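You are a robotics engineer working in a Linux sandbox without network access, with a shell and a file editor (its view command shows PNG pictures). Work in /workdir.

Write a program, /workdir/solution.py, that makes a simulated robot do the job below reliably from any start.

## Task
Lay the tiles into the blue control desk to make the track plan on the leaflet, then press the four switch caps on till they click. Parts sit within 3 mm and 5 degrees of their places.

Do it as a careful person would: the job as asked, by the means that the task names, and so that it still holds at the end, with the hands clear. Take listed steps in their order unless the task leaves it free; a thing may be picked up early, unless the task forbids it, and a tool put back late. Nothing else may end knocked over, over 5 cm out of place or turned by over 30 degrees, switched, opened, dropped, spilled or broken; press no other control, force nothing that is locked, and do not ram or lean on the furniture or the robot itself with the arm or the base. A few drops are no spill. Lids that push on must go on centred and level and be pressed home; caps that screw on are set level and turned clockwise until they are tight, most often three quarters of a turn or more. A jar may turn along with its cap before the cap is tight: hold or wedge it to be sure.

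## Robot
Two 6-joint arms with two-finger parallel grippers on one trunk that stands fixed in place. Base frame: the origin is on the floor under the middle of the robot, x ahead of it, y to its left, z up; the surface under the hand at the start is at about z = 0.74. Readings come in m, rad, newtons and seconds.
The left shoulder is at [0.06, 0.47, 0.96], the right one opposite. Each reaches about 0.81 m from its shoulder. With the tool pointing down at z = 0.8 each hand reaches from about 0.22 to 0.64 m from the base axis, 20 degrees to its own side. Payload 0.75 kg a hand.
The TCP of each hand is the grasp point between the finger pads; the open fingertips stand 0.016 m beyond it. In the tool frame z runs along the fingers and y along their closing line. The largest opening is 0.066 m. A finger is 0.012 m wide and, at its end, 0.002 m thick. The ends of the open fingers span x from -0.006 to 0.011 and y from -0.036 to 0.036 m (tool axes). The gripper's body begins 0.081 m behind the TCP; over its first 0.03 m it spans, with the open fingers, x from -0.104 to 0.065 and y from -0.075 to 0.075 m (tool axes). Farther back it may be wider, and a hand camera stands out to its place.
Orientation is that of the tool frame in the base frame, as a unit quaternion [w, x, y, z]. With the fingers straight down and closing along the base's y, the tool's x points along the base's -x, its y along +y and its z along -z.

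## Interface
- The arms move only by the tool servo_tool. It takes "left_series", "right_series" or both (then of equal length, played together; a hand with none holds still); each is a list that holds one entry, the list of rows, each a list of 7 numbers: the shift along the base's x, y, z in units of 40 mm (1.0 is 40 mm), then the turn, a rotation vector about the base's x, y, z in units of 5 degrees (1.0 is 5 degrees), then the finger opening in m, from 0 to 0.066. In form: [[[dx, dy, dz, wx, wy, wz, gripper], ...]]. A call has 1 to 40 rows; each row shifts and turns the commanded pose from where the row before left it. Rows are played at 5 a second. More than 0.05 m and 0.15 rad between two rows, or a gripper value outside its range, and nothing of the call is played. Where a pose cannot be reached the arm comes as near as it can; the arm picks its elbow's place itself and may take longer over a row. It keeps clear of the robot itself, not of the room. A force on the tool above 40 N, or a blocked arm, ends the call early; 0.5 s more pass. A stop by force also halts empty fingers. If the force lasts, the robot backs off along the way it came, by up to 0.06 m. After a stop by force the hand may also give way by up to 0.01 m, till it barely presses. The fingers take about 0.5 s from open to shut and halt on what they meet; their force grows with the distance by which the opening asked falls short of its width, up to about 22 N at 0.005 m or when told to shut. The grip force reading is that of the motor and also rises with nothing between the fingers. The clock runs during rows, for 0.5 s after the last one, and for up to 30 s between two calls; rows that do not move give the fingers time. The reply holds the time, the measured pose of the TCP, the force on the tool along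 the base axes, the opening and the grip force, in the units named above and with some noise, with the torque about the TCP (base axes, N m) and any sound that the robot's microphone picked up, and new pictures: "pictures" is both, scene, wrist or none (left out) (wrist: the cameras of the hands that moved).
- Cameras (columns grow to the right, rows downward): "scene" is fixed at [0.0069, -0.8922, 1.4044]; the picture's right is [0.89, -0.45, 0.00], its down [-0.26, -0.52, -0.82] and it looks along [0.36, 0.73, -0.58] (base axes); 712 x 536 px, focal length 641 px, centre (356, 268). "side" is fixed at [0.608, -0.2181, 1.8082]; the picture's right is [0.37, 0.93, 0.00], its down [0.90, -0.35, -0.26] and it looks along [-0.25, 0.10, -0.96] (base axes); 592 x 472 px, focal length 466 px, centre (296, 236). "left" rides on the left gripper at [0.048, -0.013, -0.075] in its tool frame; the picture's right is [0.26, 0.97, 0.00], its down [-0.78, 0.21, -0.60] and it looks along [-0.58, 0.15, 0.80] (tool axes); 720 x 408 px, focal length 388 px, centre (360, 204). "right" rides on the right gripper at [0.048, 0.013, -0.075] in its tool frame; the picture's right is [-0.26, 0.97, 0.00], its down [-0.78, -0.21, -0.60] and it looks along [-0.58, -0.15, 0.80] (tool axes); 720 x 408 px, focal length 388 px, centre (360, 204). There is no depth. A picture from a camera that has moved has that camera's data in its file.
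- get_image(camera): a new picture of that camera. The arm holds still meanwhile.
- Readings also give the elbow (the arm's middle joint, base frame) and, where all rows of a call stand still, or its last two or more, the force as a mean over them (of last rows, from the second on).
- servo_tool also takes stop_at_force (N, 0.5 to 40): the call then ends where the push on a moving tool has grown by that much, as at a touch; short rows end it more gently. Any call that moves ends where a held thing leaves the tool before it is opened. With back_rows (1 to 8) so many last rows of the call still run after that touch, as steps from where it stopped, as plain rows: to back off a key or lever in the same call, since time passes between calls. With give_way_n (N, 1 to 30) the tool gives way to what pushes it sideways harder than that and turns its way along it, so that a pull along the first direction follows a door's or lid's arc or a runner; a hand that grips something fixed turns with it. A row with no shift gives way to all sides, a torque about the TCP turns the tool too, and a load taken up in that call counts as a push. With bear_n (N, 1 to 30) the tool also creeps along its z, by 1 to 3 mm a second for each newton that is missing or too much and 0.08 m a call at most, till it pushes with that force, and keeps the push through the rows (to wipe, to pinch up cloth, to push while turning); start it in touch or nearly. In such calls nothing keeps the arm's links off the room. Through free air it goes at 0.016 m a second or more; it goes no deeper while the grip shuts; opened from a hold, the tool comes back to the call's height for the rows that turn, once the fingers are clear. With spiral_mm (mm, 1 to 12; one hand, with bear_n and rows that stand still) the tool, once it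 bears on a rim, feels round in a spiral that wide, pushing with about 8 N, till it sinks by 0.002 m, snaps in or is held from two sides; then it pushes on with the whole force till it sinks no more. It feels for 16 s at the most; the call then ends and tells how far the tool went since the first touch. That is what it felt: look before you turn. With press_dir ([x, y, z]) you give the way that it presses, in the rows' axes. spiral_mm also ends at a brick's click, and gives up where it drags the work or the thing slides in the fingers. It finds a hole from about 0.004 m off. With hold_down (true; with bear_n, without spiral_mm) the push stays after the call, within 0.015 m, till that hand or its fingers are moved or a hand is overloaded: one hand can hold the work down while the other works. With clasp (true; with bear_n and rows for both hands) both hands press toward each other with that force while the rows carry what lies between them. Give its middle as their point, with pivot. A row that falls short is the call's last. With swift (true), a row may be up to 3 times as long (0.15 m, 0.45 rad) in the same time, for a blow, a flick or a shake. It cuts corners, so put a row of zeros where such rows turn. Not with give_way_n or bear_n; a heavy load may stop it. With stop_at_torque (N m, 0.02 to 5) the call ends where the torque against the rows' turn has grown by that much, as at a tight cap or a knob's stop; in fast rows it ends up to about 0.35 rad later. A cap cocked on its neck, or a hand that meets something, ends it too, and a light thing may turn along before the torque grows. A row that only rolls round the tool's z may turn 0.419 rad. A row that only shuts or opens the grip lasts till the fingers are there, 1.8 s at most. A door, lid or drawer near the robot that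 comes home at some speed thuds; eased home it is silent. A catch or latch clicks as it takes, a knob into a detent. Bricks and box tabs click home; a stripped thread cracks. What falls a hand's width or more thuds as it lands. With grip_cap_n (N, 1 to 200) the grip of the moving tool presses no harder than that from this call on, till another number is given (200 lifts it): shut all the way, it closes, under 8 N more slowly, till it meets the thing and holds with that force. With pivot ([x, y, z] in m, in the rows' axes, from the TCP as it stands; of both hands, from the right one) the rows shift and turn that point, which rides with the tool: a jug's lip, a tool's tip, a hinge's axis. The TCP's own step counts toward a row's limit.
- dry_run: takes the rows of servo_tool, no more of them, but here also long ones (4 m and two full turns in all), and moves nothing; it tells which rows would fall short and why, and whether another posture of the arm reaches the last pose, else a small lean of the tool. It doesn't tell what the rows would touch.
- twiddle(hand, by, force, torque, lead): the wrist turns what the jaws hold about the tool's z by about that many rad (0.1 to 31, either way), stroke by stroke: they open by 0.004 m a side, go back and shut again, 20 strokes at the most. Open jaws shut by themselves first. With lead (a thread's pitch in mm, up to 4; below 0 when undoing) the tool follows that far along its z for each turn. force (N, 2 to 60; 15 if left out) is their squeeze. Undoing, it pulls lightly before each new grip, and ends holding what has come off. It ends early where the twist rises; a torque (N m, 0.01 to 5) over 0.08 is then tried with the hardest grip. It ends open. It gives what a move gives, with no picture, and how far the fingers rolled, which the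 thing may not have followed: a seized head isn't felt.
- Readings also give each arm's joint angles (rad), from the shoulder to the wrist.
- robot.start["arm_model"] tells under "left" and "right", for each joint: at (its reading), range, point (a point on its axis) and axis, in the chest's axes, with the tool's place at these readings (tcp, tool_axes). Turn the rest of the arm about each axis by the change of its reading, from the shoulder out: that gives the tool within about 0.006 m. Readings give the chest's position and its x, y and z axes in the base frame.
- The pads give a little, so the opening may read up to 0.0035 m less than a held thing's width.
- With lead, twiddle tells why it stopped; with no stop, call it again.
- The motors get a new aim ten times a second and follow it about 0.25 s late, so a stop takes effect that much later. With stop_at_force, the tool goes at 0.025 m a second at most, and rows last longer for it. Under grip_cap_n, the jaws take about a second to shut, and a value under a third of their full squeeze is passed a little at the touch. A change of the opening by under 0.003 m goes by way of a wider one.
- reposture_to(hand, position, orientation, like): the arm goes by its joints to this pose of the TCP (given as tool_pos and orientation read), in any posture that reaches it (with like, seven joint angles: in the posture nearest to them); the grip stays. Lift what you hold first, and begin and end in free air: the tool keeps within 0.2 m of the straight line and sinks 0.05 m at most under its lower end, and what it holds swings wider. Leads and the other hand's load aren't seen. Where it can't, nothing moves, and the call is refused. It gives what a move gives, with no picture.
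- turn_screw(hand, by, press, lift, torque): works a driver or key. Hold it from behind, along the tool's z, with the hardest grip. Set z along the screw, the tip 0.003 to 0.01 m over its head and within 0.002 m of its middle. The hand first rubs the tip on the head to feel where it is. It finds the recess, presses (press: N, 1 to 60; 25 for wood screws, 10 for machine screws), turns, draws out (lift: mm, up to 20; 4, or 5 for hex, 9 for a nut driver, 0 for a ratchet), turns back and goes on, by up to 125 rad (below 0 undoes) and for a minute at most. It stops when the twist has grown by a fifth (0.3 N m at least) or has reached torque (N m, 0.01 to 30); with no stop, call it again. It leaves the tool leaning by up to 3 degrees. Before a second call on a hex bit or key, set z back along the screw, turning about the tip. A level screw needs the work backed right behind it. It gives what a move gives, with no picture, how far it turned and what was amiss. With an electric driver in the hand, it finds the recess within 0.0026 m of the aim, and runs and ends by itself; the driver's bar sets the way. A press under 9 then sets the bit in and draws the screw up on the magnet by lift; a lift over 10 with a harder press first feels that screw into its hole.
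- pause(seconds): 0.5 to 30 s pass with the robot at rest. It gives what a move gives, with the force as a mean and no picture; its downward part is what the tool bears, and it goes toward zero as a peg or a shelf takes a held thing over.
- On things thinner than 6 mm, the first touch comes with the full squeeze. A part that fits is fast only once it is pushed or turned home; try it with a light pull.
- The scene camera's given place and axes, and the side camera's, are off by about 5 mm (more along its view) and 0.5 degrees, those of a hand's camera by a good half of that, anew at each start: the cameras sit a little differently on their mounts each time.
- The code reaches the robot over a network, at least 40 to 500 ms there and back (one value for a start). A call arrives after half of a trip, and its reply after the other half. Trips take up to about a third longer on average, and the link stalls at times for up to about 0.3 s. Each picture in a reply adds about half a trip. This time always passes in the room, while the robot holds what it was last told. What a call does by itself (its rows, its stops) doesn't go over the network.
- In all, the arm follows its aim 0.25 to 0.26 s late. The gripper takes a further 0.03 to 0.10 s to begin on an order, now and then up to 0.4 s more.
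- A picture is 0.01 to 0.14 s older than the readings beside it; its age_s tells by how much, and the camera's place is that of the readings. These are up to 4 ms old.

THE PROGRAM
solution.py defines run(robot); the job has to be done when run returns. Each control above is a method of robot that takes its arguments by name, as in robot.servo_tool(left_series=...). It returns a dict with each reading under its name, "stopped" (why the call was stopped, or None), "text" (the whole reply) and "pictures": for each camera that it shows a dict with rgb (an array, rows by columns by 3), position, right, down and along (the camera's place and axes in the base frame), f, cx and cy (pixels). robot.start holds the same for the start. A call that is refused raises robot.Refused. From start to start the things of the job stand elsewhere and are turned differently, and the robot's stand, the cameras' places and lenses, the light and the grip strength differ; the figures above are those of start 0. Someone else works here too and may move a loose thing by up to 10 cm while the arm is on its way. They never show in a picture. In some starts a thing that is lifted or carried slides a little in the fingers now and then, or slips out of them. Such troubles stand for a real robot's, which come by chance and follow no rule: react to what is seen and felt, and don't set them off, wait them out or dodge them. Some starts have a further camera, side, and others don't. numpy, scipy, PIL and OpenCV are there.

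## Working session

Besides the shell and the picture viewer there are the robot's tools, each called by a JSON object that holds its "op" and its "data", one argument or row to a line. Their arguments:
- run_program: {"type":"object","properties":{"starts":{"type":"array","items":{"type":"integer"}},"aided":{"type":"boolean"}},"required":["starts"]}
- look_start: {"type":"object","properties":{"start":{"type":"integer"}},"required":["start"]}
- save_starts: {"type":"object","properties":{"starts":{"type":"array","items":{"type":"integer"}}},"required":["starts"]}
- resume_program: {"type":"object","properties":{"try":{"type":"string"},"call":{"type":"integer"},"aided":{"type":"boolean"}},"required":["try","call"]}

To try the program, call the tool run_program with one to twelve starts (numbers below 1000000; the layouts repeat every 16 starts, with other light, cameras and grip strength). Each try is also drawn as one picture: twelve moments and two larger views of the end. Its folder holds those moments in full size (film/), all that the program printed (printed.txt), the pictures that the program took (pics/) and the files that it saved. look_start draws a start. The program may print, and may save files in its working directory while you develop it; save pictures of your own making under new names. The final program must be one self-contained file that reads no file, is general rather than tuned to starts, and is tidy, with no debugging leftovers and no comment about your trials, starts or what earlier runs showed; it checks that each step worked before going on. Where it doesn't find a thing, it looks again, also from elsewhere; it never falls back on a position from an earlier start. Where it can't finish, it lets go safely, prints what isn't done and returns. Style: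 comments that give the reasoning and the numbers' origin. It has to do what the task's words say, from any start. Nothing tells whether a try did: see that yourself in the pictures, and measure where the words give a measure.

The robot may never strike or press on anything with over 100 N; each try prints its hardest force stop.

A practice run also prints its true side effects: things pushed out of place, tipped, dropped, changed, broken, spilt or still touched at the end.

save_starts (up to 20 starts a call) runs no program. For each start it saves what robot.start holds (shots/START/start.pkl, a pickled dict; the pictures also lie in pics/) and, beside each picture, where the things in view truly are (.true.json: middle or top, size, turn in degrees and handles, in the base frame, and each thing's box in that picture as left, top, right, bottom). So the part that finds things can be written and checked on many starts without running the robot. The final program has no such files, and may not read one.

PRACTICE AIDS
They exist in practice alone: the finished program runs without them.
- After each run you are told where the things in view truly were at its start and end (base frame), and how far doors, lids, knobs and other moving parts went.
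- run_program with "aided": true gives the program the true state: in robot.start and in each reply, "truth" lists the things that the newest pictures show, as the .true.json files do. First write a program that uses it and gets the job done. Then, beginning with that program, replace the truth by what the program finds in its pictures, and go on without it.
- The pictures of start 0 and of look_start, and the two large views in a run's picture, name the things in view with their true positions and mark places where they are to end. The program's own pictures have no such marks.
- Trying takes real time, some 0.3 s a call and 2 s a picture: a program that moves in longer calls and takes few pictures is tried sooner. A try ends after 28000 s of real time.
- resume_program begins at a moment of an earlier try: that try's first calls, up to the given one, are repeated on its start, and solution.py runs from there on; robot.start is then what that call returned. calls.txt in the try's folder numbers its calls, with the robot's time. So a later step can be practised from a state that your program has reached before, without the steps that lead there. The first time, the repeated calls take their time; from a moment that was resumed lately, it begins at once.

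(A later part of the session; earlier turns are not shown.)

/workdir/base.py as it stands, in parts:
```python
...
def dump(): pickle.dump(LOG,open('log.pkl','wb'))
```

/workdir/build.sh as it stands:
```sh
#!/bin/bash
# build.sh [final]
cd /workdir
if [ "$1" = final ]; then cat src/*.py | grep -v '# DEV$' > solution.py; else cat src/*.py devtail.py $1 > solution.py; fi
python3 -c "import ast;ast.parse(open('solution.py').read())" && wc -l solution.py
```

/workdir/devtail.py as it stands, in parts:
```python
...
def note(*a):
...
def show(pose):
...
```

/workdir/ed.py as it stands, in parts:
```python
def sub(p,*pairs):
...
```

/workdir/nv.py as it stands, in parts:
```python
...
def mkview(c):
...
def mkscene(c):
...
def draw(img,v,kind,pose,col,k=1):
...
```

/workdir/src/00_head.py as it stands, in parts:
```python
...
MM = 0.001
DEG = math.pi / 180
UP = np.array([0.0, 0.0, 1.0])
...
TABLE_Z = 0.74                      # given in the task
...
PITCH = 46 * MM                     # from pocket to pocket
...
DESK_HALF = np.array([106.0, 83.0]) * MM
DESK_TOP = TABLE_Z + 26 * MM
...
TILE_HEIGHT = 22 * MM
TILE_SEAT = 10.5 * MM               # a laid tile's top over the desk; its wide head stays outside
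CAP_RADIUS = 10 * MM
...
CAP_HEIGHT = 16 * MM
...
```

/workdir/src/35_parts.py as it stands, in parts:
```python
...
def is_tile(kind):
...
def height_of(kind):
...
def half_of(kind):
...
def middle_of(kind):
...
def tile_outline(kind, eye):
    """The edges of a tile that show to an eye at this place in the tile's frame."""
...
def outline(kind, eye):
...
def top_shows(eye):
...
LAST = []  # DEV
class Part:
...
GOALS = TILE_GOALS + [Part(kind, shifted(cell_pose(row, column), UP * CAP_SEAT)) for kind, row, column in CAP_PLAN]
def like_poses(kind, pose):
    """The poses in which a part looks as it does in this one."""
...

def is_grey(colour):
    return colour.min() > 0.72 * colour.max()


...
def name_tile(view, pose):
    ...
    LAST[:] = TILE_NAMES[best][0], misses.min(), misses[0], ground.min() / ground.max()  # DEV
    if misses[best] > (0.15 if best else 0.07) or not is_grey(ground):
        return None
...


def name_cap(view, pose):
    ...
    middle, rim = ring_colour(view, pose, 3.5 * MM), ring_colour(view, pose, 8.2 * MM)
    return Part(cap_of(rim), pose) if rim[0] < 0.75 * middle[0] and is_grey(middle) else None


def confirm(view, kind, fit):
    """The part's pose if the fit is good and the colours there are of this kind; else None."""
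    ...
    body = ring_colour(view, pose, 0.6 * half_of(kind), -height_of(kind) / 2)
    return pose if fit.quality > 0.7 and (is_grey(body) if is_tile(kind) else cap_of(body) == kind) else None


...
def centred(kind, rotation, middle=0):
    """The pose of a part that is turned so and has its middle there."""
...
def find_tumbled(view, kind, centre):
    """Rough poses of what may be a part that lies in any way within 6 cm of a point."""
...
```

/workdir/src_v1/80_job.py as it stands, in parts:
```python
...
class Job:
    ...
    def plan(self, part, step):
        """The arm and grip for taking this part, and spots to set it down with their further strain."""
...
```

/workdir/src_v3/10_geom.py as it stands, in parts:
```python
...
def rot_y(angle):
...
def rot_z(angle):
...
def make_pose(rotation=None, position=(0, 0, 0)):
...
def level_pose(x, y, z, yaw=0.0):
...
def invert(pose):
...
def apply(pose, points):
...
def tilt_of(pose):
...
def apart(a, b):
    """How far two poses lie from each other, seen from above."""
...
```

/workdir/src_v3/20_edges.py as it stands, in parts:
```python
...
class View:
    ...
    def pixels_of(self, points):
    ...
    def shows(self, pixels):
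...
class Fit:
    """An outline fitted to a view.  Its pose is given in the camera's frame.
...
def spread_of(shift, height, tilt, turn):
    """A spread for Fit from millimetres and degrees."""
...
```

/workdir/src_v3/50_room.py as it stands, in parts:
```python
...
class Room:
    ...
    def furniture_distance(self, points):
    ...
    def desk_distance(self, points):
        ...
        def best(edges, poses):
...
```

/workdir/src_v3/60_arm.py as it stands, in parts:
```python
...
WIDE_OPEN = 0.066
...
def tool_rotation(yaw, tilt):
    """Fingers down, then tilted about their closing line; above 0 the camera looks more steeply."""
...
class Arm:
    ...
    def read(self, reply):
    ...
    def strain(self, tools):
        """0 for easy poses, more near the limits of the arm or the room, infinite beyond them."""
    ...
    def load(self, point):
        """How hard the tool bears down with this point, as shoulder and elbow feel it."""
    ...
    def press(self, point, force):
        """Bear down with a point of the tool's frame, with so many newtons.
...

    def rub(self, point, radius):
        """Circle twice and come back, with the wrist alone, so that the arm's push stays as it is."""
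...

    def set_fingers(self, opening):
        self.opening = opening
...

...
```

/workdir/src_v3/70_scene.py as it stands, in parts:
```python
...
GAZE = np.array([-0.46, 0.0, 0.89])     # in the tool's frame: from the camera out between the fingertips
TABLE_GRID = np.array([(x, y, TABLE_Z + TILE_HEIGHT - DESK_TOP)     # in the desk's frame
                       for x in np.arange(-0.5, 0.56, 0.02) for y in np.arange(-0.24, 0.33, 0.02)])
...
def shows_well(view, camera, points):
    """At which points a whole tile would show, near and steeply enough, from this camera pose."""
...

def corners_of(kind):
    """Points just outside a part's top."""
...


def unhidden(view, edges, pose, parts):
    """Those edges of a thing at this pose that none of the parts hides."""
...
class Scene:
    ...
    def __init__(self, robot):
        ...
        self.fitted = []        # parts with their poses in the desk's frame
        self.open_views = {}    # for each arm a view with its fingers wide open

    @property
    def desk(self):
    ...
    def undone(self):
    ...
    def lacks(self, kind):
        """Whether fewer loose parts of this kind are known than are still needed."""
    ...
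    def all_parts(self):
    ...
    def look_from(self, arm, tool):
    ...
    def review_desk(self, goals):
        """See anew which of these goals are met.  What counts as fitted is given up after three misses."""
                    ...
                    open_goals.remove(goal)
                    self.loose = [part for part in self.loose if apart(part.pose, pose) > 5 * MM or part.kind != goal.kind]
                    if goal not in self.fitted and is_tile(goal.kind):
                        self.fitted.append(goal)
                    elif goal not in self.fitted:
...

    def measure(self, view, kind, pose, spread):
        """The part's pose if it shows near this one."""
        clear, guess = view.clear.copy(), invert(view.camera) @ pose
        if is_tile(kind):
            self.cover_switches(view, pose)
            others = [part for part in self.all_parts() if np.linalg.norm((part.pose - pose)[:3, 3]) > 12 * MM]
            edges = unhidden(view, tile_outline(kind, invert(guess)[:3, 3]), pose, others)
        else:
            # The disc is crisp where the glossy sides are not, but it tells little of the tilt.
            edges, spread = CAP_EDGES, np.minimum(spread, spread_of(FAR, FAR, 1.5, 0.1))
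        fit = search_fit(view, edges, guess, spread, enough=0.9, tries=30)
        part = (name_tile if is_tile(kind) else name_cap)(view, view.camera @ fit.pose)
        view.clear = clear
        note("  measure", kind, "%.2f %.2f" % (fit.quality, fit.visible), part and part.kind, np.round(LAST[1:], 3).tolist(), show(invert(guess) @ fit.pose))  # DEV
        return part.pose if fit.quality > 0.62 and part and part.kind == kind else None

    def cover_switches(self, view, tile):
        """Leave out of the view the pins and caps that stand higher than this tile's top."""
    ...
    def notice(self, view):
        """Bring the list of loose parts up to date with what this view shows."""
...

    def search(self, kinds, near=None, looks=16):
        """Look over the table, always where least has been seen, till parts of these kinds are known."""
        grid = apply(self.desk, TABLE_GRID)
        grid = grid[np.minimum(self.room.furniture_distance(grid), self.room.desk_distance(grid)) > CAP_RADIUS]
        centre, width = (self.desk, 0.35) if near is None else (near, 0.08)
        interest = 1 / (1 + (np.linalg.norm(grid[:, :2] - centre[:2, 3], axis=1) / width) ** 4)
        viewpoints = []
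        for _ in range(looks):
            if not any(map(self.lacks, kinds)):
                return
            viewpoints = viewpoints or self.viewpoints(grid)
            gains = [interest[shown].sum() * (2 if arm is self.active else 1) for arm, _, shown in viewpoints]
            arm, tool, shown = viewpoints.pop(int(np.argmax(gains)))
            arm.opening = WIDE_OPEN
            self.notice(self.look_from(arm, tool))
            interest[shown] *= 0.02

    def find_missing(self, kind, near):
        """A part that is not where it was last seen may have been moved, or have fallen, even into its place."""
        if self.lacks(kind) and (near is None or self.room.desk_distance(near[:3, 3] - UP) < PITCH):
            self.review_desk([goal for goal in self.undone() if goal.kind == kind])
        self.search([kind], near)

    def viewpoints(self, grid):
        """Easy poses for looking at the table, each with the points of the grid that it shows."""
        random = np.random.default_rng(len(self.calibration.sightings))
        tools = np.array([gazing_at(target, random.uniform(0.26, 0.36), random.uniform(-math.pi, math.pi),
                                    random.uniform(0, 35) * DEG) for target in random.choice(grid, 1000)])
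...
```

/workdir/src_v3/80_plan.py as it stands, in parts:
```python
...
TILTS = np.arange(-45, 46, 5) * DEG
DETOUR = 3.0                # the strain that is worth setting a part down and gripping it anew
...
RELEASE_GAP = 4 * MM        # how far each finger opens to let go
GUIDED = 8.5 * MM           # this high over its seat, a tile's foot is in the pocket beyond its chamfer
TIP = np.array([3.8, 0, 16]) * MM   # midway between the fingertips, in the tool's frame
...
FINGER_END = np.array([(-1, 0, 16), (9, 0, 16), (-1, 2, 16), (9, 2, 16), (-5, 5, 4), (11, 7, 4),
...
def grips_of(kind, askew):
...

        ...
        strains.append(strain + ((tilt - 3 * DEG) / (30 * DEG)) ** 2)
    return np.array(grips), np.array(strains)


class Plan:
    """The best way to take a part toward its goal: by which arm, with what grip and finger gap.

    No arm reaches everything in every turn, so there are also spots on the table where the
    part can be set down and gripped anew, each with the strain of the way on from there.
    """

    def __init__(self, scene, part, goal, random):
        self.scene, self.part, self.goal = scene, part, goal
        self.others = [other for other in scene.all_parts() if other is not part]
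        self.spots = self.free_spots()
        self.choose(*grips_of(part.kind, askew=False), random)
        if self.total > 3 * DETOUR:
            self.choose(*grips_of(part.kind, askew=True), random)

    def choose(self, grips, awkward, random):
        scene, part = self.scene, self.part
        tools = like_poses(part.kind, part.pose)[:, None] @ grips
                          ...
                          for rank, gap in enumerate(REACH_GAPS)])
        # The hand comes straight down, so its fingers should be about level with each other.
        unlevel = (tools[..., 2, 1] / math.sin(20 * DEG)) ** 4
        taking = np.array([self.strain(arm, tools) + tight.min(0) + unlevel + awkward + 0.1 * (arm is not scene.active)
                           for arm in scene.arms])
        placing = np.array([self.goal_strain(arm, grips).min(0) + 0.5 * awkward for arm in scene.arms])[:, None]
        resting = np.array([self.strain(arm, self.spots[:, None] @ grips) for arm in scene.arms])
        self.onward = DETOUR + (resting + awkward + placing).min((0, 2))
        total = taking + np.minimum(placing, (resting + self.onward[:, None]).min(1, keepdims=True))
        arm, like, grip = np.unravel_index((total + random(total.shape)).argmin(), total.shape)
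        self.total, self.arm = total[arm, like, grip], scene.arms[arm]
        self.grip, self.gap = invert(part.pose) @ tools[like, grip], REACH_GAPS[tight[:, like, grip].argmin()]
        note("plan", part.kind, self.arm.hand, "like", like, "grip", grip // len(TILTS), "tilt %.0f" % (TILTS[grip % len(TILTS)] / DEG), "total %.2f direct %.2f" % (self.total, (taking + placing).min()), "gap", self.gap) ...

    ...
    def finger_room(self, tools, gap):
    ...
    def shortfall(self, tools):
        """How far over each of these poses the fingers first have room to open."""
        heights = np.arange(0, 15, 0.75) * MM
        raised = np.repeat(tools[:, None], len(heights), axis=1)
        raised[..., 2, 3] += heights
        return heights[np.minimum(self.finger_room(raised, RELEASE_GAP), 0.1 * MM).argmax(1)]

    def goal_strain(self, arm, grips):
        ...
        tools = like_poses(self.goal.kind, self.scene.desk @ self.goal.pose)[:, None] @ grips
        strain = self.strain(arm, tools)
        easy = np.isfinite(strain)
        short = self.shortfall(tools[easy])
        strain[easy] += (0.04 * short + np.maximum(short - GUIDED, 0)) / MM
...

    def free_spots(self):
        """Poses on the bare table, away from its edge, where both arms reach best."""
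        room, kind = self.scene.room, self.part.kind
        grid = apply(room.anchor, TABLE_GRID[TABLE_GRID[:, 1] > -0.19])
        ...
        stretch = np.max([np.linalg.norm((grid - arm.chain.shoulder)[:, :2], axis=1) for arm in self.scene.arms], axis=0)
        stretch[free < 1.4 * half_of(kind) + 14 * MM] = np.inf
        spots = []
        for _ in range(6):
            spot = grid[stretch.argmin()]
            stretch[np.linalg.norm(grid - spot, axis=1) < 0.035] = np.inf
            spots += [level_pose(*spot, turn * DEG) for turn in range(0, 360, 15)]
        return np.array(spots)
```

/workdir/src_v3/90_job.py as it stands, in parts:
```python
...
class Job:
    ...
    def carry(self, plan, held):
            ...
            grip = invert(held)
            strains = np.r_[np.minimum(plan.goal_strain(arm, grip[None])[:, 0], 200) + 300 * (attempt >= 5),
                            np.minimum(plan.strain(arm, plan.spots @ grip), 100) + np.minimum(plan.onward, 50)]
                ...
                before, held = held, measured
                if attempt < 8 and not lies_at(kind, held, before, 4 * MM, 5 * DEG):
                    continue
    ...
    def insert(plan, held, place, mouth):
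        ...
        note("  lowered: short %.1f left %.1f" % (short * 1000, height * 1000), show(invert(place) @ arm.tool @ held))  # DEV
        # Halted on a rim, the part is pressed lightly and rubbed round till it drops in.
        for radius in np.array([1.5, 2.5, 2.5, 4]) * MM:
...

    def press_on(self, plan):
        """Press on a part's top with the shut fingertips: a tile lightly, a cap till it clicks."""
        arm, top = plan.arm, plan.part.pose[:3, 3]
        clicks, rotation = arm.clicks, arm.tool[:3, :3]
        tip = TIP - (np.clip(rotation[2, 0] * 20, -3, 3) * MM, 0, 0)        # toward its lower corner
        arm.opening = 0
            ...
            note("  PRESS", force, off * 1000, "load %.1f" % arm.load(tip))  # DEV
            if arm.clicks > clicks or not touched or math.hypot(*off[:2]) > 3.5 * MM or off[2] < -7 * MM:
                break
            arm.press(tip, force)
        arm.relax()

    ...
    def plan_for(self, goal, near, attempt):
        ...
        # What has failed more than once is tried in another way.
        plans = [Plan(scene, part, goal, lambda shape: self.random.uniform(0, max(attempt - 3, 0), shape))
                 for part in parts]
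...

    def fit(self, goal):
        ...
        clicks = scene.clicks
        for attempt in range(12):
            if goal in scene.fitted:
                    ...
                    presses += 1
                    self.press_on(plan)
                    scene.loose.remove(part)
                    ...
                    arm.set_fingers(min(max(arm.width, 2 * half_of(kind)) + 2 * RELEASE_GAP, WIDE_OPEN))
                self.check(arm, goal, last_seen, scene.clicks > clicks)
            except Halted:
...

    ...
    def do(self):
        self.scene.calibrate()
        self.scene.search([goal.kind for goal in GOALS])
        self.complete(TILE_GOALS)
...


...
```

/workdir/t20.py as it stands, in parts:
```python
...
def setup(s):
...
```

```bash
cd /workdir && cp -r src src_v4 && python3 - <<'E'
from ed import sub
sub('70_scene.py',
('''        self.open_views = {}    # for each arm a view with its fingers wide open
''','''        self.open_views = {}    # for each arm a view with its fingers wide open
        self.random = np.random.default_rng(0)
'''),
('''        clear, guess = view.clear.copy(), invert(view.camera) @ pose
        if is_tile(kind):
            self.cover_switches(view, pose)
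            others = [part for part in self.all_parts() if np.linalg.norm((part.pose - pose)[:3, 3]) > 12 * MM]
            edges = unhidden(view, tile_outline(kind, invert(guess)[:3, 3]), pose, others)
        else:
''','''        clear, guess = view.clear.copy(), invert(view.camera) @ pose
        edges = outline(kind, invert(guess)[:3, 3])
        if is_tile(kind):
            self.cover_switches(view, pose)
            others = [part for part in self.all_parts() if np.linalg.norm((part.pose - pose)[:3, 3]) > 12 * MM]
            edges = unhidden(view, edges, pose, others)
        elif top_shows(invert(guess)[:3, 3]):
'''),
('''        part = (name_tile if is_tile(kind) else name_cap)(view, view.camera @ fit.pose)
        view.clear = clear
        note("  measure", kind, "%.2f %.2f" % (fit.quality, fit.visible), part and part.kind, np.round(LAST[1:], 3).tolist(), show(invert(guess) @ fit.pose))  # DEV
        return part.pose if fit.quality > 0.62 and part and part.kind == kind else None
''','''        pose = confirm(view, kind, fit)
        view.clear = clear
        note("  measure", kind, "%.2f %.2f" % (fit.quality, fit.visible), None if pose is None else "ok", np.round(LAST[1:], 3).tolist(), show(invert(guess) @ fit.pose))  # DEV
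        return pose if pose is None or tilt_of(pose) < 45 * DEG else self.settled(view, kind, pose)

    def settled(self, view, kind, pose):
        """A cap's outline tells little of its tilt and distance, but it rests flat on table, desk or tiles."""
        if is_tile(kind):
            return pose
        eye, middle = view.camera[:3, 3], apply(pose, middle_of(kind))
        local = abs(apply(invert(self.desk), middle)[:2])
        floor = DESK_TOP + TILE_SEAT * all(local < (2 * PITCH, 1.5 * PITCH)) if all(local < DESK_HALF) else TABLE_Z
        turns = round(tilt_of(pose) / (90 * DEG))
        height = floor + (CAP_RADIUS if turns == 1 else CAP_HEIGHT / 2)
        return centred(kind, rot_z(math.atan2(pose[1, 2], pose[0, 2])) @ rot_y(turns * 90 * DEG),
                       eye + (middle - eye) * (height - eye[2]) / (middle[2] - eye[2]))
'''),
('''        self.loose = [part for part in self.loose
                      if not shows_well(view, view.camera, part.pose[None, :3, 3])[0]
''','''        self.loose = [part for part in self.loose
                      if not (stands_on_table(part) and shows_well(view, view.camera, part.pose[None, :3, 3])[0])
'''),
('''    def search(self, kinds, near=None, looks=16):
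        """Look over the table, always where least has been seen, till parts of these kinds are known."""
        grid = apply(self.desk, TABLE_GRID)
        grid = grid[np.minimum(self.room.furniture_distance(grid), self.room.desk_distance(grid)) > CAP_RADIUS]
        centre, width = (self.desk, 0.35) if near is None else (near, 0.08)
        interest = 1 / (1 + (np.linalg.norm(grid[:, :2] - centre[:2, 3], axis=1) / width) ** 4)
        viewpoints = []
        for _ in range(looks):
            if not any(map(self.lacks, kinds)):
                return
            viewpoints = viewpoints or self.viewpoints(grid)
            gains = [interest[shown].sum() * (2 if arm is self.active else 1) for arm, _, shown in viewpoints]
            arm, tool, shown = viewpoints.pop(int(np.argmax(gains)))
            arm.opening = WIDE_OPEN
            self.notice(self.look_from(arm, tool))
            interest[shown] *= 0.02

    def find_missing(self, kind, near):
        """A part that is not where it was last seen may have been moved, or have fallen, even into its place."""
        if self.lacks(kind) and (near is None or self.room.desk_distance(near[:3, 3] - UP) < PITCH):
            self.review_desk([goal for goal in self.undone() if goal.kind == kind])
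        self.search([kind], near)

    def viewpoints(self, grid):
        """Easy poses for looking at the table, each with the points of the grid that it shows."""
        random = np.random.default_rng(len(self.calibration.sightings))
''','''    def tumbled(self, view, kind, points):
        """Scores and poses of what may be a further part of this kind, lying in any way near these points."""
        known = np.array([apply(part.pose, middle_of(part.kind)) for part in self.all_parts()] + [-UP])
        windows = np.unique(np.round(points[:, :2] / 0.1), axis=0) * 0.1
        for x, y in windows:
            for pose in find_tumbled(view, kind, np.array([x, y, TABLE_Z + TILE_HEIGHT])):
                for spread, radii in ((spread_of(8, 8, 10, 6), (7, 4, 3)), (spread_of(4, 4, 4, 3), (3, 2, 2))):
                    guess = invert(view.camera) @ self.settled(view, kind, pose)
                    fit = Fit(view, outline(kind, invert(guess)[:3, 3]), guess, spread, radii)
                    pose = view.camera @ fit.pose
                    middle = apply(pose, middle_of(kind))
                    if (fit.quality < 0.5 or fit.visible < 0.75 or not 0 < middle[2] - TABLE_Z < 0.065
                            or np.linalg.norm(known - middle, axis=1).min() < 14 * MM):
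                        break
                else:
                    pose = confirm(view, kind, fit)
                    if pose is not None:
                        yield fit.quality + 0.1 * top_shows(invert(fit.pose)[:3, 3]), pose

    def search(self, centre, width):
        """Look over the table round a place, always where least has been seen.  Gives each view and what it shows."""
        grid = apply(self.desk, TABLE_GRID)
        grid = grid[self.room.furniture_distance(grid) > CAP_RADIUS]
        grid[self.room.desk_distance(grid) < MM, 2] = self.desk[2, 3] + TILE_SEAT
        interest = 1 / (1 + (np.linalg.norm(grid[:, :2] - centre[:2, 3], axis=1) / width) ** 4)
        viewpoints = self.viewpoints(grid)
        for _ in range(16):
            gains = [interest[shown].sum() * (2 if arm is self.active else 1) for arm, _, shown in viewpoints]
            arm, tool, shown = viewpoints.pop(int(np.argmax(gains)))
            arm.opening = WIDE_OPEN
            view = self.look_from(arm, tool)
            self.notice(view)
            yield view, grid[shown]
            interest[shown] *= 0.05

    def find_all(self):
        views = self.search(self.desk, 0.35)
        while any(self.lacks(goal.kind) for goal in GOALS) and next(views, None):
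            pass

    def find_missing(self, kind, near):
        """A part that is not where it was last seen may have been moved, or have fallen, even into its place."""
        if self.lacks(kind) and (near is None or self.room.desk_distance(near[:3, 3] - UP) < PITCH):
            self.review_desk([goal for goal in self.undone() if goal.kind == kind])
        if not self.lacks(kind):
            return
        candidates = [(0, None)]
        for count, (view, points) in enumerate(self.search(self.desk, 0.35) if near is None else self.search(near, 0.08)):
            if not self.lacks(kind):
                return
            # Other things can look somewhat like a tumbled part, so a doubtful one has to wait for more views.
            candidates += self.tumbled(view, kind, points)
            score, pose = max(candidates, key=lambda candidate: candidate[0])
            note("TUMBLED", kind, "%.2f" % score, None if pose is None else show(pose))  # DEV
            if score > max(0.95 - 0.03 * count, 0.8):
                self.loose.append(Part(kind, self.settled(view, kind, pose)))
                return

    def viewpoints(self, grid):
        """Easy poses for looking at the table, each with the points of the grid that it shows."""
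        random = self.random
'''),
('''def corners_of(kind):''','''def stands_on_table(part):
    return tilt_of(part.pose) < 5 * DEG and part.pose[2, 3] < TABLE_Z + height_of(part.kind) + 7 * MM


def corners_of(kind):'''))
sub('70_scene.py',('yield fit.quality + 0.1 * top_shows(invert(fit.pose)[:3, 3]), pose','yield fit.quality + 0.1 * top_shows(invert(fit.pose)[:3, 3]), self.settled(view, kind, pose)'),
('self.loose.append(Part(kind, self.settled(view, kind, pose)))','self.loose.append(Part(kind, pose))'))
sub('90_job.py',('self.scene.search([goal.kind for goal in GOALS])','self.scene.find_all()'))
E
./build.sh
cat > t53.py <<'E'
from nv import *
D=pickle.load(open('v/drop.pkl','rb')); out={}
for i,c in enumerate(D):
    if (i//3)%2!=int(sys.argv[1]): continue
    t=c['t']; kind=c['kind']
    if t['tilt']<4 and t['centre'][2]<.753 and i%3: continue
    v=mkview(c); s=mkscene(c); mid=np.array(t['centre'])
    if not is_tile(kind) and .755<mid[2]<.78: continue
    s.loose=[p for p in s.loose if np.linalg.norm(apply(p.pose,middle_of(p.kind))-mid)>.015]
    g=apply(s.desk,TABLE_GRID); g=g[s.room.furniture_distance(g)>CAP_RADIUS]; g=g[shows_well(v,v.camera,g)]
    t0=time.time(); L=list(s.tumbled(v,kind,g)); out[i]=(L,time.time()-t0)
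    pickle.dump(out,open(f'/tmp/whole{sys.argv[1]}.pkl','wb'))
E
export OMP_NUM_THREADS=1 OPENBLAS_NUM_THREADS=1; (timeout 3000 python3 t53.py 0 > /tmp/o0 2>&1 &) ; (timeout 3000 python3 t53.py 1 > /tmp/o1 2>&1 &); sleep 90; cat /tmp/o0 /tmp/o1; python3 -c "
import pickle
for k in '01':
    o=pickle.load(open(f'/tmp/whole{k}.pkl','rb')); print([(i,len(L),round(t)) for i,(L,t) in o.items()])"
```

```text
1971 solution.py
[(0, 40, 5), (6, 26, 6), (12, 32, 7), (13, 25, 6), (14, 76, 7), (18, 12, 3), (19, 14, 3), (20, 7, 2), (24, 17, 6), (25, 11, 6), (26, 4, 5), (30, 45, 4), (36, 0, 5), (37, 11, 5), (38, 0, 6), (48, 23, 3), (60, 9, 5), (61, 7, 4)]
[(3, 14, 6), (4, 5, 7), (5, 0, 6), (9, 24, 5), (10, 0, 4), (11, 0, 5), (15, 18, 4), (16, 18, 5), (17, 16, 3), (21, 8, 6), (22, 1, 4), (23, 3, 4), (27, 17, 7), (28, 8, 3), (29, 6, 5), (33, 22, 6), (39, 0, 6)]
```

```bash
cd /workdir && python3 - <<'E'
from ed import sub
sub('80_plan.py',
('''    return np.array(grips), np.array(strains)
''','''    return np.array(grips), np.array(strains)


def righting_grips(kind):
    """Like grips_of, but from all round, for a part that lies on its side or on its top."""
    reach = 2.5 * MM if is_tile(kind) else 4.5 * MM     # how near to the top face the fingertips come
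    grips = []
    for turn, tilt in itertools.product(range(4 if is_tile(kind) else 1), range(50, 311, 10)):
        rotation = tool_rotation(turn * 90 * DEG, tilt * DEG)
        position = -rotation @ (TIP - (0, 0, 4.5 * MM))
        position[2] = -reach - (FINGER_END[:4] @ rotation[2]).max()
        grips.append(make_pose(rotation, position))
    usual, strains = grips_of(kind, askew=False)
    return np.r_[usual, grips], np.r_[strains, np.full(len(grips), 2.5)]


def slant(tools):
    """The hand comes straight down: its fingers should be level with each other, and its camera look downward."""
    return (tools[..., 2, 1] / math.sin(20 * DEG)) ** 4 + 50 * np.maximum(tools[..., 2, :3] @ GAZE + 0.38, 0)
'''),
('''        self.spots = self.free_spots()
        self.choose(*grips_of(part.kind, askew=False), random)
        if self.total > 3 * DETOUR:
            self.choose(*grips_of(part.kind, askew=True), random)
''','''        overturned = tilt_of(part.pose) > 50 * DEG
        self.spots = self.free_spots(overturned)
        self.choose(*(righting_grips(part.kind) if overturned else grips_of(part.kind, askew=False)), random)
        if self.total > 3 * DETOUR and not overturned:
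            self.choose(*grips_of(part.kind, askew=True), random)
'''),
('''        # The hand comes straight down, so its fingers should be about level with each other.
        unlevel = (tools[..., 2, 1] / math.sin(20 * DEG)) ** 4
        taking = np.array([self.strain(arm, tools) + tight.min(0) + unlevel + awkward + 0.1 * (arm is not scene.active)
                           for arm in scene.arms])
''','''        taking = np.array([self.strain(arm, tools) + 0.1 * (arm is not scene.active) for arm in scene.arms])
        taking += tight.min(0) + slant(tools) + awkward
'''),
('''        self.onward = DETOUR + (resting + awkward + placing).min((0, 2))
        total = taking + np.minimum(placing, (resting + self.onward[:, None]).min(1, keepdims=True))
''','''        retaking = DETOUR + resting + slant(self.spots[:, None] @ grips) + awkward
        topples = is_tile(part.kind) & (self.spots[:, 2, 2] < 0.5)
        leaving = placing
        for _ in range(2):
            self.onward = np.where(topples, 2 * DETOUR, (retaking + leaving).min((0, 2)))
            leaving = np.minimum(placing, (resting + self.onward[:, None]).min(1, keepdims=True))
        total = taking + leaving
'''),
('''"grip", grip // len(TILTS), "tilt %.0f" % (TILTS[grip % len(TILTS)] / DEG), ''','''"grip", grip // len(TILTS), "tilt %.0f" % (math.asin(tools[like, grip, 2, 0]) / DEG), "part tilt %.0f" % (tilt_of(part.pose) / DEG), '''),
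('''        heights = np.arange(0, 15, 0.75) * MM
''','''        heights = np.arange(0, 21, 0.75) * MM
'''),
('''        return heights[np.minimum(self.finger_room(raised, RELEASE_GAP), 0.1 * MM).argmax(1)]
''','''        return np.where(self.finger_room(raised, RELEASE_GAP) > 0.1 * MM, heights, heights[-1]).min(1)
'''),
('''        strain = self.strain(arm, tools)
        easy = np.isfinite(strain)
        short''','''        strain = self.strain(arm, tools) + slant(tools)
        easy = np.isfinite(strain)
        short'''),
('''    def free_spots(self):
        """Poses on the bare table, away from its edge, where both arms reach best."""
''','''    def free_spots(self, overturned):
        """Poses on the bare table, away from its edge, where both arms reach best.

        The hand tilts through little more than a right angle, so an overturned part may also be set
        on its side.  A tile that is let go 10 degrees short of that topples onto its foot.
        """
'''),
('''        spots = []
        for _ in range(6):
''','''        spots, on_side = [], rot_y((80 if is_tile(kind) else 90) * DEG)
        for _ in range(6):
'''),
('''        stretch[free < 1.4 * half_of(kind) + 14 * MM] = np.inf
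''','''        stretch[free < 1.4 * half_of(kind) + (40 if overturned else 14) * MM] = np.inf
'''),
('''            spots += [level_pose(*spot, turn * DEG) for turn in range(0, 360, 15)]
''','''            spots += [level_pose(*spot, turn * DEG) for turn in range(0, 360, 15)]
            if overturned:
                spots += [centred(kind, rot_z(yaw * DEG) @ on_side @ rot_z(turn * 90 * DEG),
                                  np.r_[spot[:2], TABLE_Z + half_of(kind)])
                          for yaw in range(0, 360, 20) for turn in range(4)]
'''))
s=open('src/60_arm.py').read()
a=s.index('    def rub(self'); b=s.index('    def set_fingers'); open('src/60_arm.py','w').write(s[:a]+s[b:])
s=open('src/90_job.py').read()
a=s.index('        # Halted on a rim, the part'); b=s.index('    def press_on')
s=s[:a]+'''        # A tile that halts with the chamfer of its foot in the pocket slides home by its own weight.
        deep = height < 2 * MM or is_tile(kind) and short + height < GUIDED + 2 * MM
        return deep and np.linalg.norm((apply(arm.tool, point) - target)[:2]) < 3 * MM

'''+s[b:]
open('src/90_job.py','w').write(s)
sub('90_job.py',
('''    def press_on(self, plan):
        """Press on a part's top with the shut fingertips: a tile lightly, a cap till it clicks."""
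        arm, top = plan.arm, plan.part.pose[:3, 3]
        clicks, rotation = arm.clicks, arm.tool[:3, :3]
''','''    def press_on(self, plan, clicks):
        """Press on a part's top with the shut fingertips: a tile lightly, a cap till the count of clicks has risen."""
        arm, top, rotation = plan.arm, plan.part.pose[:3, 3], plan.arm.tool[:3, :3]
'''),
('''            if arm.clicks > clicks or not touched or math.hypot(*off[:2]) > 3.5 * MM or off[2] < -7 * MM:
                break
            arm.press(tip, force)
''','''            if not touched or math.hypot(*off[:2]) > 3.5 * MM or off[2] < -7 * MM:
                break
            arm.press(tip, force)
            if force > 10 and self.scene.clicks > clicks:
                break
'''),
('self.press_on(plan)','self.press_on(plan, clicks)'),
('self.check(arm, goal, last_seen, scene.clicks > clicks)','self.check(arm, goal, last_seen, presses and scene.clicks > clicks)'),
('for attempt in range(12):','for attempt in range(16):'),
('+ 300 * (attempt >= 5)','+ 300 * (attempt >= 7)'),
('if attempt < 8 and not','if attempt < 10 and not'),
('''        self.random = np.random.default_rng(0)
''',''),
('self.random.uniform(0, max','scene.random.uniform(0, max'))
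E
sleep 400; python3 -c "
import pickle
for k in '01':
    o=pickle.load(open(f'/tmp/whole{k}.pkl','rb')); print(len(o),max(o))"; cat t20.py
```

```text
99 306
107 311
from dev import *
import sys
exec(open('solution.py').read());_STATE['file']='/tmp/plan.txt'
np.set_printoptions(precision=2)
DD=pickle.load(open('v/desks2.pkl','rb'))
class R: pass
def setup(s):
    r=R();r.start=pickle.load(open(f'shots/{s}/start.pkl','rb'));job=Job(r);sc=job.scene
    sc.room.desk=sc.room.anchor=DD[s][0]
    vs=[]
    for c,cam in zip(('scene','side'),DD[s][1]):
        v=View(r.start['pictures'][c]);v.camera=cam;vs.append(v)
    sc.room.find_leaflet(vs)
    sc.loose=[Part(t['name'].replace(' tile','').replace('switch ',''),level_pose(*t['centre'][:2],t['foot_top_z'][1],t['yaw']*DEG)) for t in truth(s)]
    return job,sc
if __name__=='__main__':
  for s in map(int,sys.argv[1:]) if sys.argv[1:] else range(16):
    job,sc=setup(s); t0=time.time(); out=[]
    for goal in sc.undone():
        plans=[Plan(sc,p,goal,np.zeros) for p in sc.loose if p.kind==goal.kind]
        plan=min(plans,key=lambda p:p.total)
        tool=plan.part.pose@plan.grip
        st=plan.strain(plan.arm,tool[None])[0]
        out.append('%.1f'%plan.total)
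        if st>1 or plan.total>7 or plan.gap<.005:
            print('   ',goal.kind,plan.part.pose[:2,3],apply(invert(sc.desk),plan.part.pose[:3,3])[:2],'yaw %.0f'%wrap(yaw_of(plan.part.pose)/DEG,90),'total %.1f take %.1f'%(plan.total,st),plan.arm.hand,'tilt %.0f'%(math.asin(tool[2,0])/DEG),'clear %.0f'%(sc.room.clearance(tool)*1000),'finger %.1f'%(plan.finger_room(tool,plan.gap)*1000),plan.gap,plan.arm.angles_for(tool))
        sc.loose.remove(plan.part);sc.fitted.append(goal)
    print(s,'easel',sc.room.easel[:2,3]*1000,' '.join(out),'%.0fs'%(time.time()-t0))
```

```bash
cd /workdir && ./build.sh && cat > t54.py <<'E'
from nv import *
import collections
D=pickle.load(open('v/drop.pkl','rb')); F={**pickle.load(open('/tmp/whole0.pkl','rb')),**pickle.load(open('/tmp/whole1.pkl','rb'))}
st=collections.defaultdict(list); bad=[]
for i,(L,_) in sorted(F.items()):
    c=D[i]; t=c['t']; kind=c['kind']; cls=('tile' if is_tile(kind) else 'cap','up' if t['tilt']<4 else 'down' if t['tilt']>100 else 'side')
    mid=np.array(t['centre']); others=np.array([o['centre'] for o in c['truth'] if o['name'][-3:] in ('ile','cap') and np.linalg.norm(o['centre']-mid)>.004]+[[9,9,9]])
    R=[];W=[]
    for q,p in L:
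        m=apply(p,middle_of(kind))
        if np.linalg.norm(m-mid)<.017 and abs(tilt_of(p)/DEG-t['tilt'])<(12 if is_tile(kind) else 30): R.append((q,p))
        elif np.linalg.norm(others-m,axis=1).min()>.017: W.append((q,p))
    r=max(R+[(0,None)],key=lambda x:x[0]); w=max(W+[(0,None)],key=lambda x:x[0])
    st[cls].append((r[0],w[0]))
    if w[0]>.8 and w[0]>r[0]-.05: bad.append((i,w,r[0]))
np.set_printoptions(precision=2)
for k,L in sorted(st.items()): L=np.array(L); print(k,len(L),'right',np.percentile(L[:,0],[0,10,25,50,75]),'wrong',np.percentile(L[:,1],[50,75,90,100]))
X=[]; print(len(bad))
for i,(q,p),r in sorted(bad,key=lambda b:-b[1][0])[:28]:
    c=D[i]; v=mkview(c); img=cv2.resize(cv2.imread(c['file']),None,fx=2,fy=2)
    draw(img,v,c['kind'],p,(0,0,255),2)
    im=cv2.resize(cv2.getRectSubPix(img,(300,300) if is_tile(c['kind']) else (200,200),tuple(2*v.pixels_of(p[:3,3]))),(200,200),interpolation=cv2.INTER_AREA)
    cv2.putText(im,'%d %s %.2f r%.2f'%(i,c['kind'][:5],q,r),(2,14),0,.5,(255,0,255),1); X.append(im)
X+=[X[0]*0]*(-len(X)%7); cv2.imwrite('v/m.png',np.vstack([np.hstack(X[i:i+7]) for i in range(0,len(X),7)]))
E
python3 t54.py
```

```text
1986 solution.py
('cap', 'down') 15 right [0.   0.33 0.96 1.   1.  ] wrong [0.   0.74 0.78 0.84]
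('cap', 'side') 33 right [0.   0.14 0.75 0.88 0.95] wrong [0.   0.   0.57 0.9 ]
('cap', 'up') 21 right [0.   0.92 0.96 1.09 1.1 ] wrong [0.   0.   0.77 0.79]
('tile', 'down') 42 right [0.   0.   0.84 0.89 0.94] wrong [0.   0.   0.   0.76]
('tile', 'side') 39 right [0.   0.   0.88 1.01 1.04] wrong [0.   0.   0.77 0.96]
('tile', 'up') 56 right [0.   1.01 1.07 1.09 1.1 ] wrong [0.   0.78 0.86 1.05]
5
```

View /workdir/v/m.png

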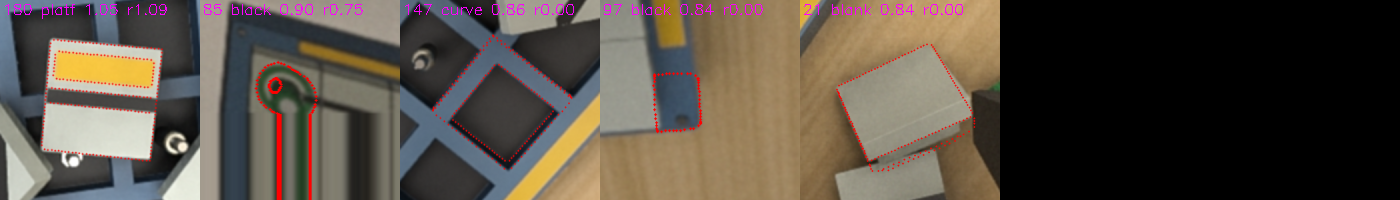

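```bash
cd /workdir && cat > t55.py <<'E'
from nv import *
D=pickle.load(open('v/drop.pkl','rb')); F={**pickle.load(open('/tmp/whole0.pkl','rb')),**pickle.load(open('/tmp/whole1.pkl','rb'))}
X=[]
for i,(L,_) in sorted(F.items()):
    c=D[i]; t=c['t']; kind=c['kind']; mid=np.array(t['centre'])
    R=[q for q,p in L if np.linalg.norm(apply(p,middle_of(kind))-mid)<.017 and abs(tilt_of(p)/DEG-t['tilt'])<(12 if is_tile(kind) else 30)]
    if max(R+[0])>.8: continue
    v=mkview(c); sw=shows_well(v,v.camera,mid[None])[0]
    img=cv2.resize(cv2.imread(c['file']),None,fx=2,fy=2)
    im=cv2.resize(cv2.getRectSubPix(img,(300,300) if is_tile(c['kind']) else (200,200),tuple(2*v.pixels_of(mid))),(155,155),interpolation=cv2.INTER_AREA)
    cv2.putText(im,'%d %d %.2f z%.0f'%(i,sw,max(R+[0]),mid[2]*1000-740),(2,14),0,.45,(255,0,255),1); X.append(im)
X+=[X[0]*0]*(-len(X)%9); cv2.imwrite('v/m.png',np.vstack([np.hstack(X[i:i+9]) for i in range(0,len(X),9)]))
E
python3 t55.py
```

```text
(no output)
```

View /workdir/v/m.png

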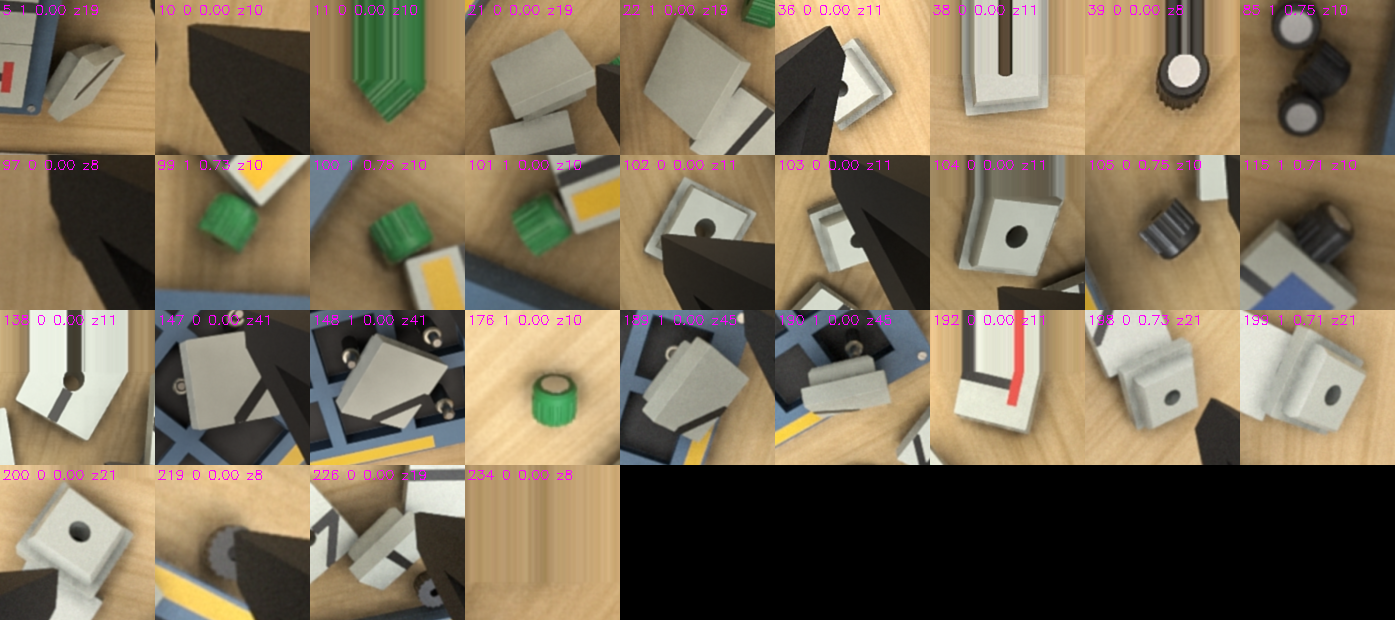

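```bash
cd /workdir && python3 - <<'E'
from ed import sub
sub('35_parts.py',
('''def is_grey(colour):
    return colour.min() > 0.72 * colour.max()
''','''def is_grey(colour, pose):
    """A face that leans is lit by the brown table too."""
    return colour.min() > (0.72 - 0.25 * math.sin(tilt_of(pose))) * colour.max()
'''),
('not is_grey(ground)','not is_grey(ground, pose)'),('is_grey(middle)','is_grey(middle, pose)'),
('return pose if fit.quality > 0.7 and (is_grey(body) if','return pose if fit.quality > 0.55 and (is_grey(body, pose) if'))
sub('70_scene.py',
('''        self.random = np''','''        self.guesses = []       # the poses that have been taken for tumbled parts
        self.random = np'''),
('''                        yield fit.quality + 0.1 * top_shows(invert(fit.pose)[:3, 3]), self.settled(view, kind, pose)
''','''                        # A print adds trust; a place that has been tried before loses some.
                        trust = top_shows(invert(fit.pose)[:3, 3]) - sum(apart(pose, old) < 0.015 for old in self.guesses)
                        yield fit.quality + 0.08 * trust, self.settled(view, kind, pose)
'''),
('''            if score > max(0.95 - 0.03 * count, 0.8):
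''','''            if score > 0.95 - 0.025 * count:
                self.guesses.append(pose)
'''))
E
./build.sh; cat > t56.py <<'E'
from t20 import *
rnd=np.random.default_rng(int(sys.argv[1]))
for s in rnd.permutation(16)[:8]:
    job,sc=setup(s); k=rnd.integers(0,12) if rnd.random()<.4 else rnd.integers(12,16)
    for goal in GOALS[:k]: sc.loose.remove(next(p for p in sc.loose if p.kind==goal.kind)); sc.fitted.append(goal)
    goal=GOALS[k]; part=next(p for p in sc.loose if p.kind==goal.kind); kind=part.kind
    tilt=180 if is_tile(kind) else rnd.choice([90,180])
    part.pose=centred(kind,rot_z(rnd.uniform(0,7))@rot_y(tilt*DEG),np.r_[part.pose[:2,3],TABLE_Z+(.01 if tilt==90 else height_of(kind)/2)])
    out=[]
    for it in range(5):
        t0=time.time(); plan=Plan(sc,part,goal,np.zeros); arm=plan.arm; grip=plan.grip; likes=like_poses(kind,goal.pose)
        strains=np.r_[np.minimum(plan.goal_strain(arm, grip[None])[:, 0], 200),np.minimum(plan.strain(arm, plan.spots @ grip), 100) + np.minimum(plan.onward, 50)]
        c=strains.argmin(); place=sc.desk@likes[c] if c<len(likes) else plan.spots[c-len(likes)]
        out.append('[%s %.1f: %.0f>%.0f tool %.0f>%.0f %.0fs]'%(arm.hand[0],plan.total,tilt_of(part.pose)/DEG,tilt_of(place)/DEG,math.asin((part.pose@grip)[2,0])/DEG,math.asin((place@grip)[2,0])/DEG,time.time()-t0))
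        if c<len(likes) or not np.isfinite(plan.total): break
        if is_tile(kind) and tilt_of(place)>.5:
            r=Rotation.align_vectors([UP],[place[:3,2]])[0].as_matrix(); place=make_pose(r@place[:3,:3],np.r_[place[:2,3],TABLE_Z+TILE_HEIGHT])
        part.pose=place
    print(s,kind,*out)
E
export OMP_NUM_THREADS=1 OPENBLAS_NUM_THREADS=1; python3 t56.py 0 > /tmp/o0 2>&1 & python3 t56.py 1; wait; cat /tmp/o0
```

```text
1991 solution.py
1 points [l 10.0: 180>80 tool 40>-60 1s] [l 3.9: 0>0 tool 35>35 0s]
12 green cap [l 20.9: 90>90 tool 29>29 0s] [r 3.9: 90>0 tool -40>50 0s]
7 platform [l 10.6: 180>80 tool 40>-60 1s] [l 0.7: 0>0 tool 20>20 0s]
10 black cap [r inf: 180>0 tool 45>-45 0s]
14 black cap [l 3.9: 90>0 tool -40>50 0s]
4 black cap [r 13.2: 180>90 tool 40>-50 0s] [l 3.9: 90>0 tool -40>50 0s]
5 green cap [l 11.4: 180>0 tool 40>-40 0s] [r 0.1: 0>0 tool 5>5 0s]
8 black cap [r 3.9: 90>0 tool -40>50 0s]
2 curve [l 9.9: 180>80 tool 40>-60 2s] [l 1.6: 0>0 tool 10>10 1s]
11 black cap [r 12.3: 90>90 tool 0>0 0s] [r 3.9: 90>0 tool -40>50 0s]
3 black cap [r 9.3: 90>90 tool -0>-0 0s] [r 3.9: 90>0 tool -40>50 0s]
10 black cap [r 11.6: 180>0 tool 40>-40 0s] [r 0.1: 0>0 tool 5>5 0s]
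0 mirrored points [l 11.0: 180>80 tool 40>-60 1s] [l 4.7: 0>0 tool 15>15 1s] [r 1.5: 0>0 tool 5>5 1s]
4 black cap [r 13.2: 180>90 tool 40>-50 0s] [l 3.9: 90>0 tool -40>50 0s]
7 black cap [r 11.1: 90>90 tool -0>-0 0s] [r 3.9: 90>0 tool -40>50 0s]
5 green cap [l 11.4: 180>0 tool 40>-40 0s] [r 0.1: 0>0 tool 5>5 0s]
```

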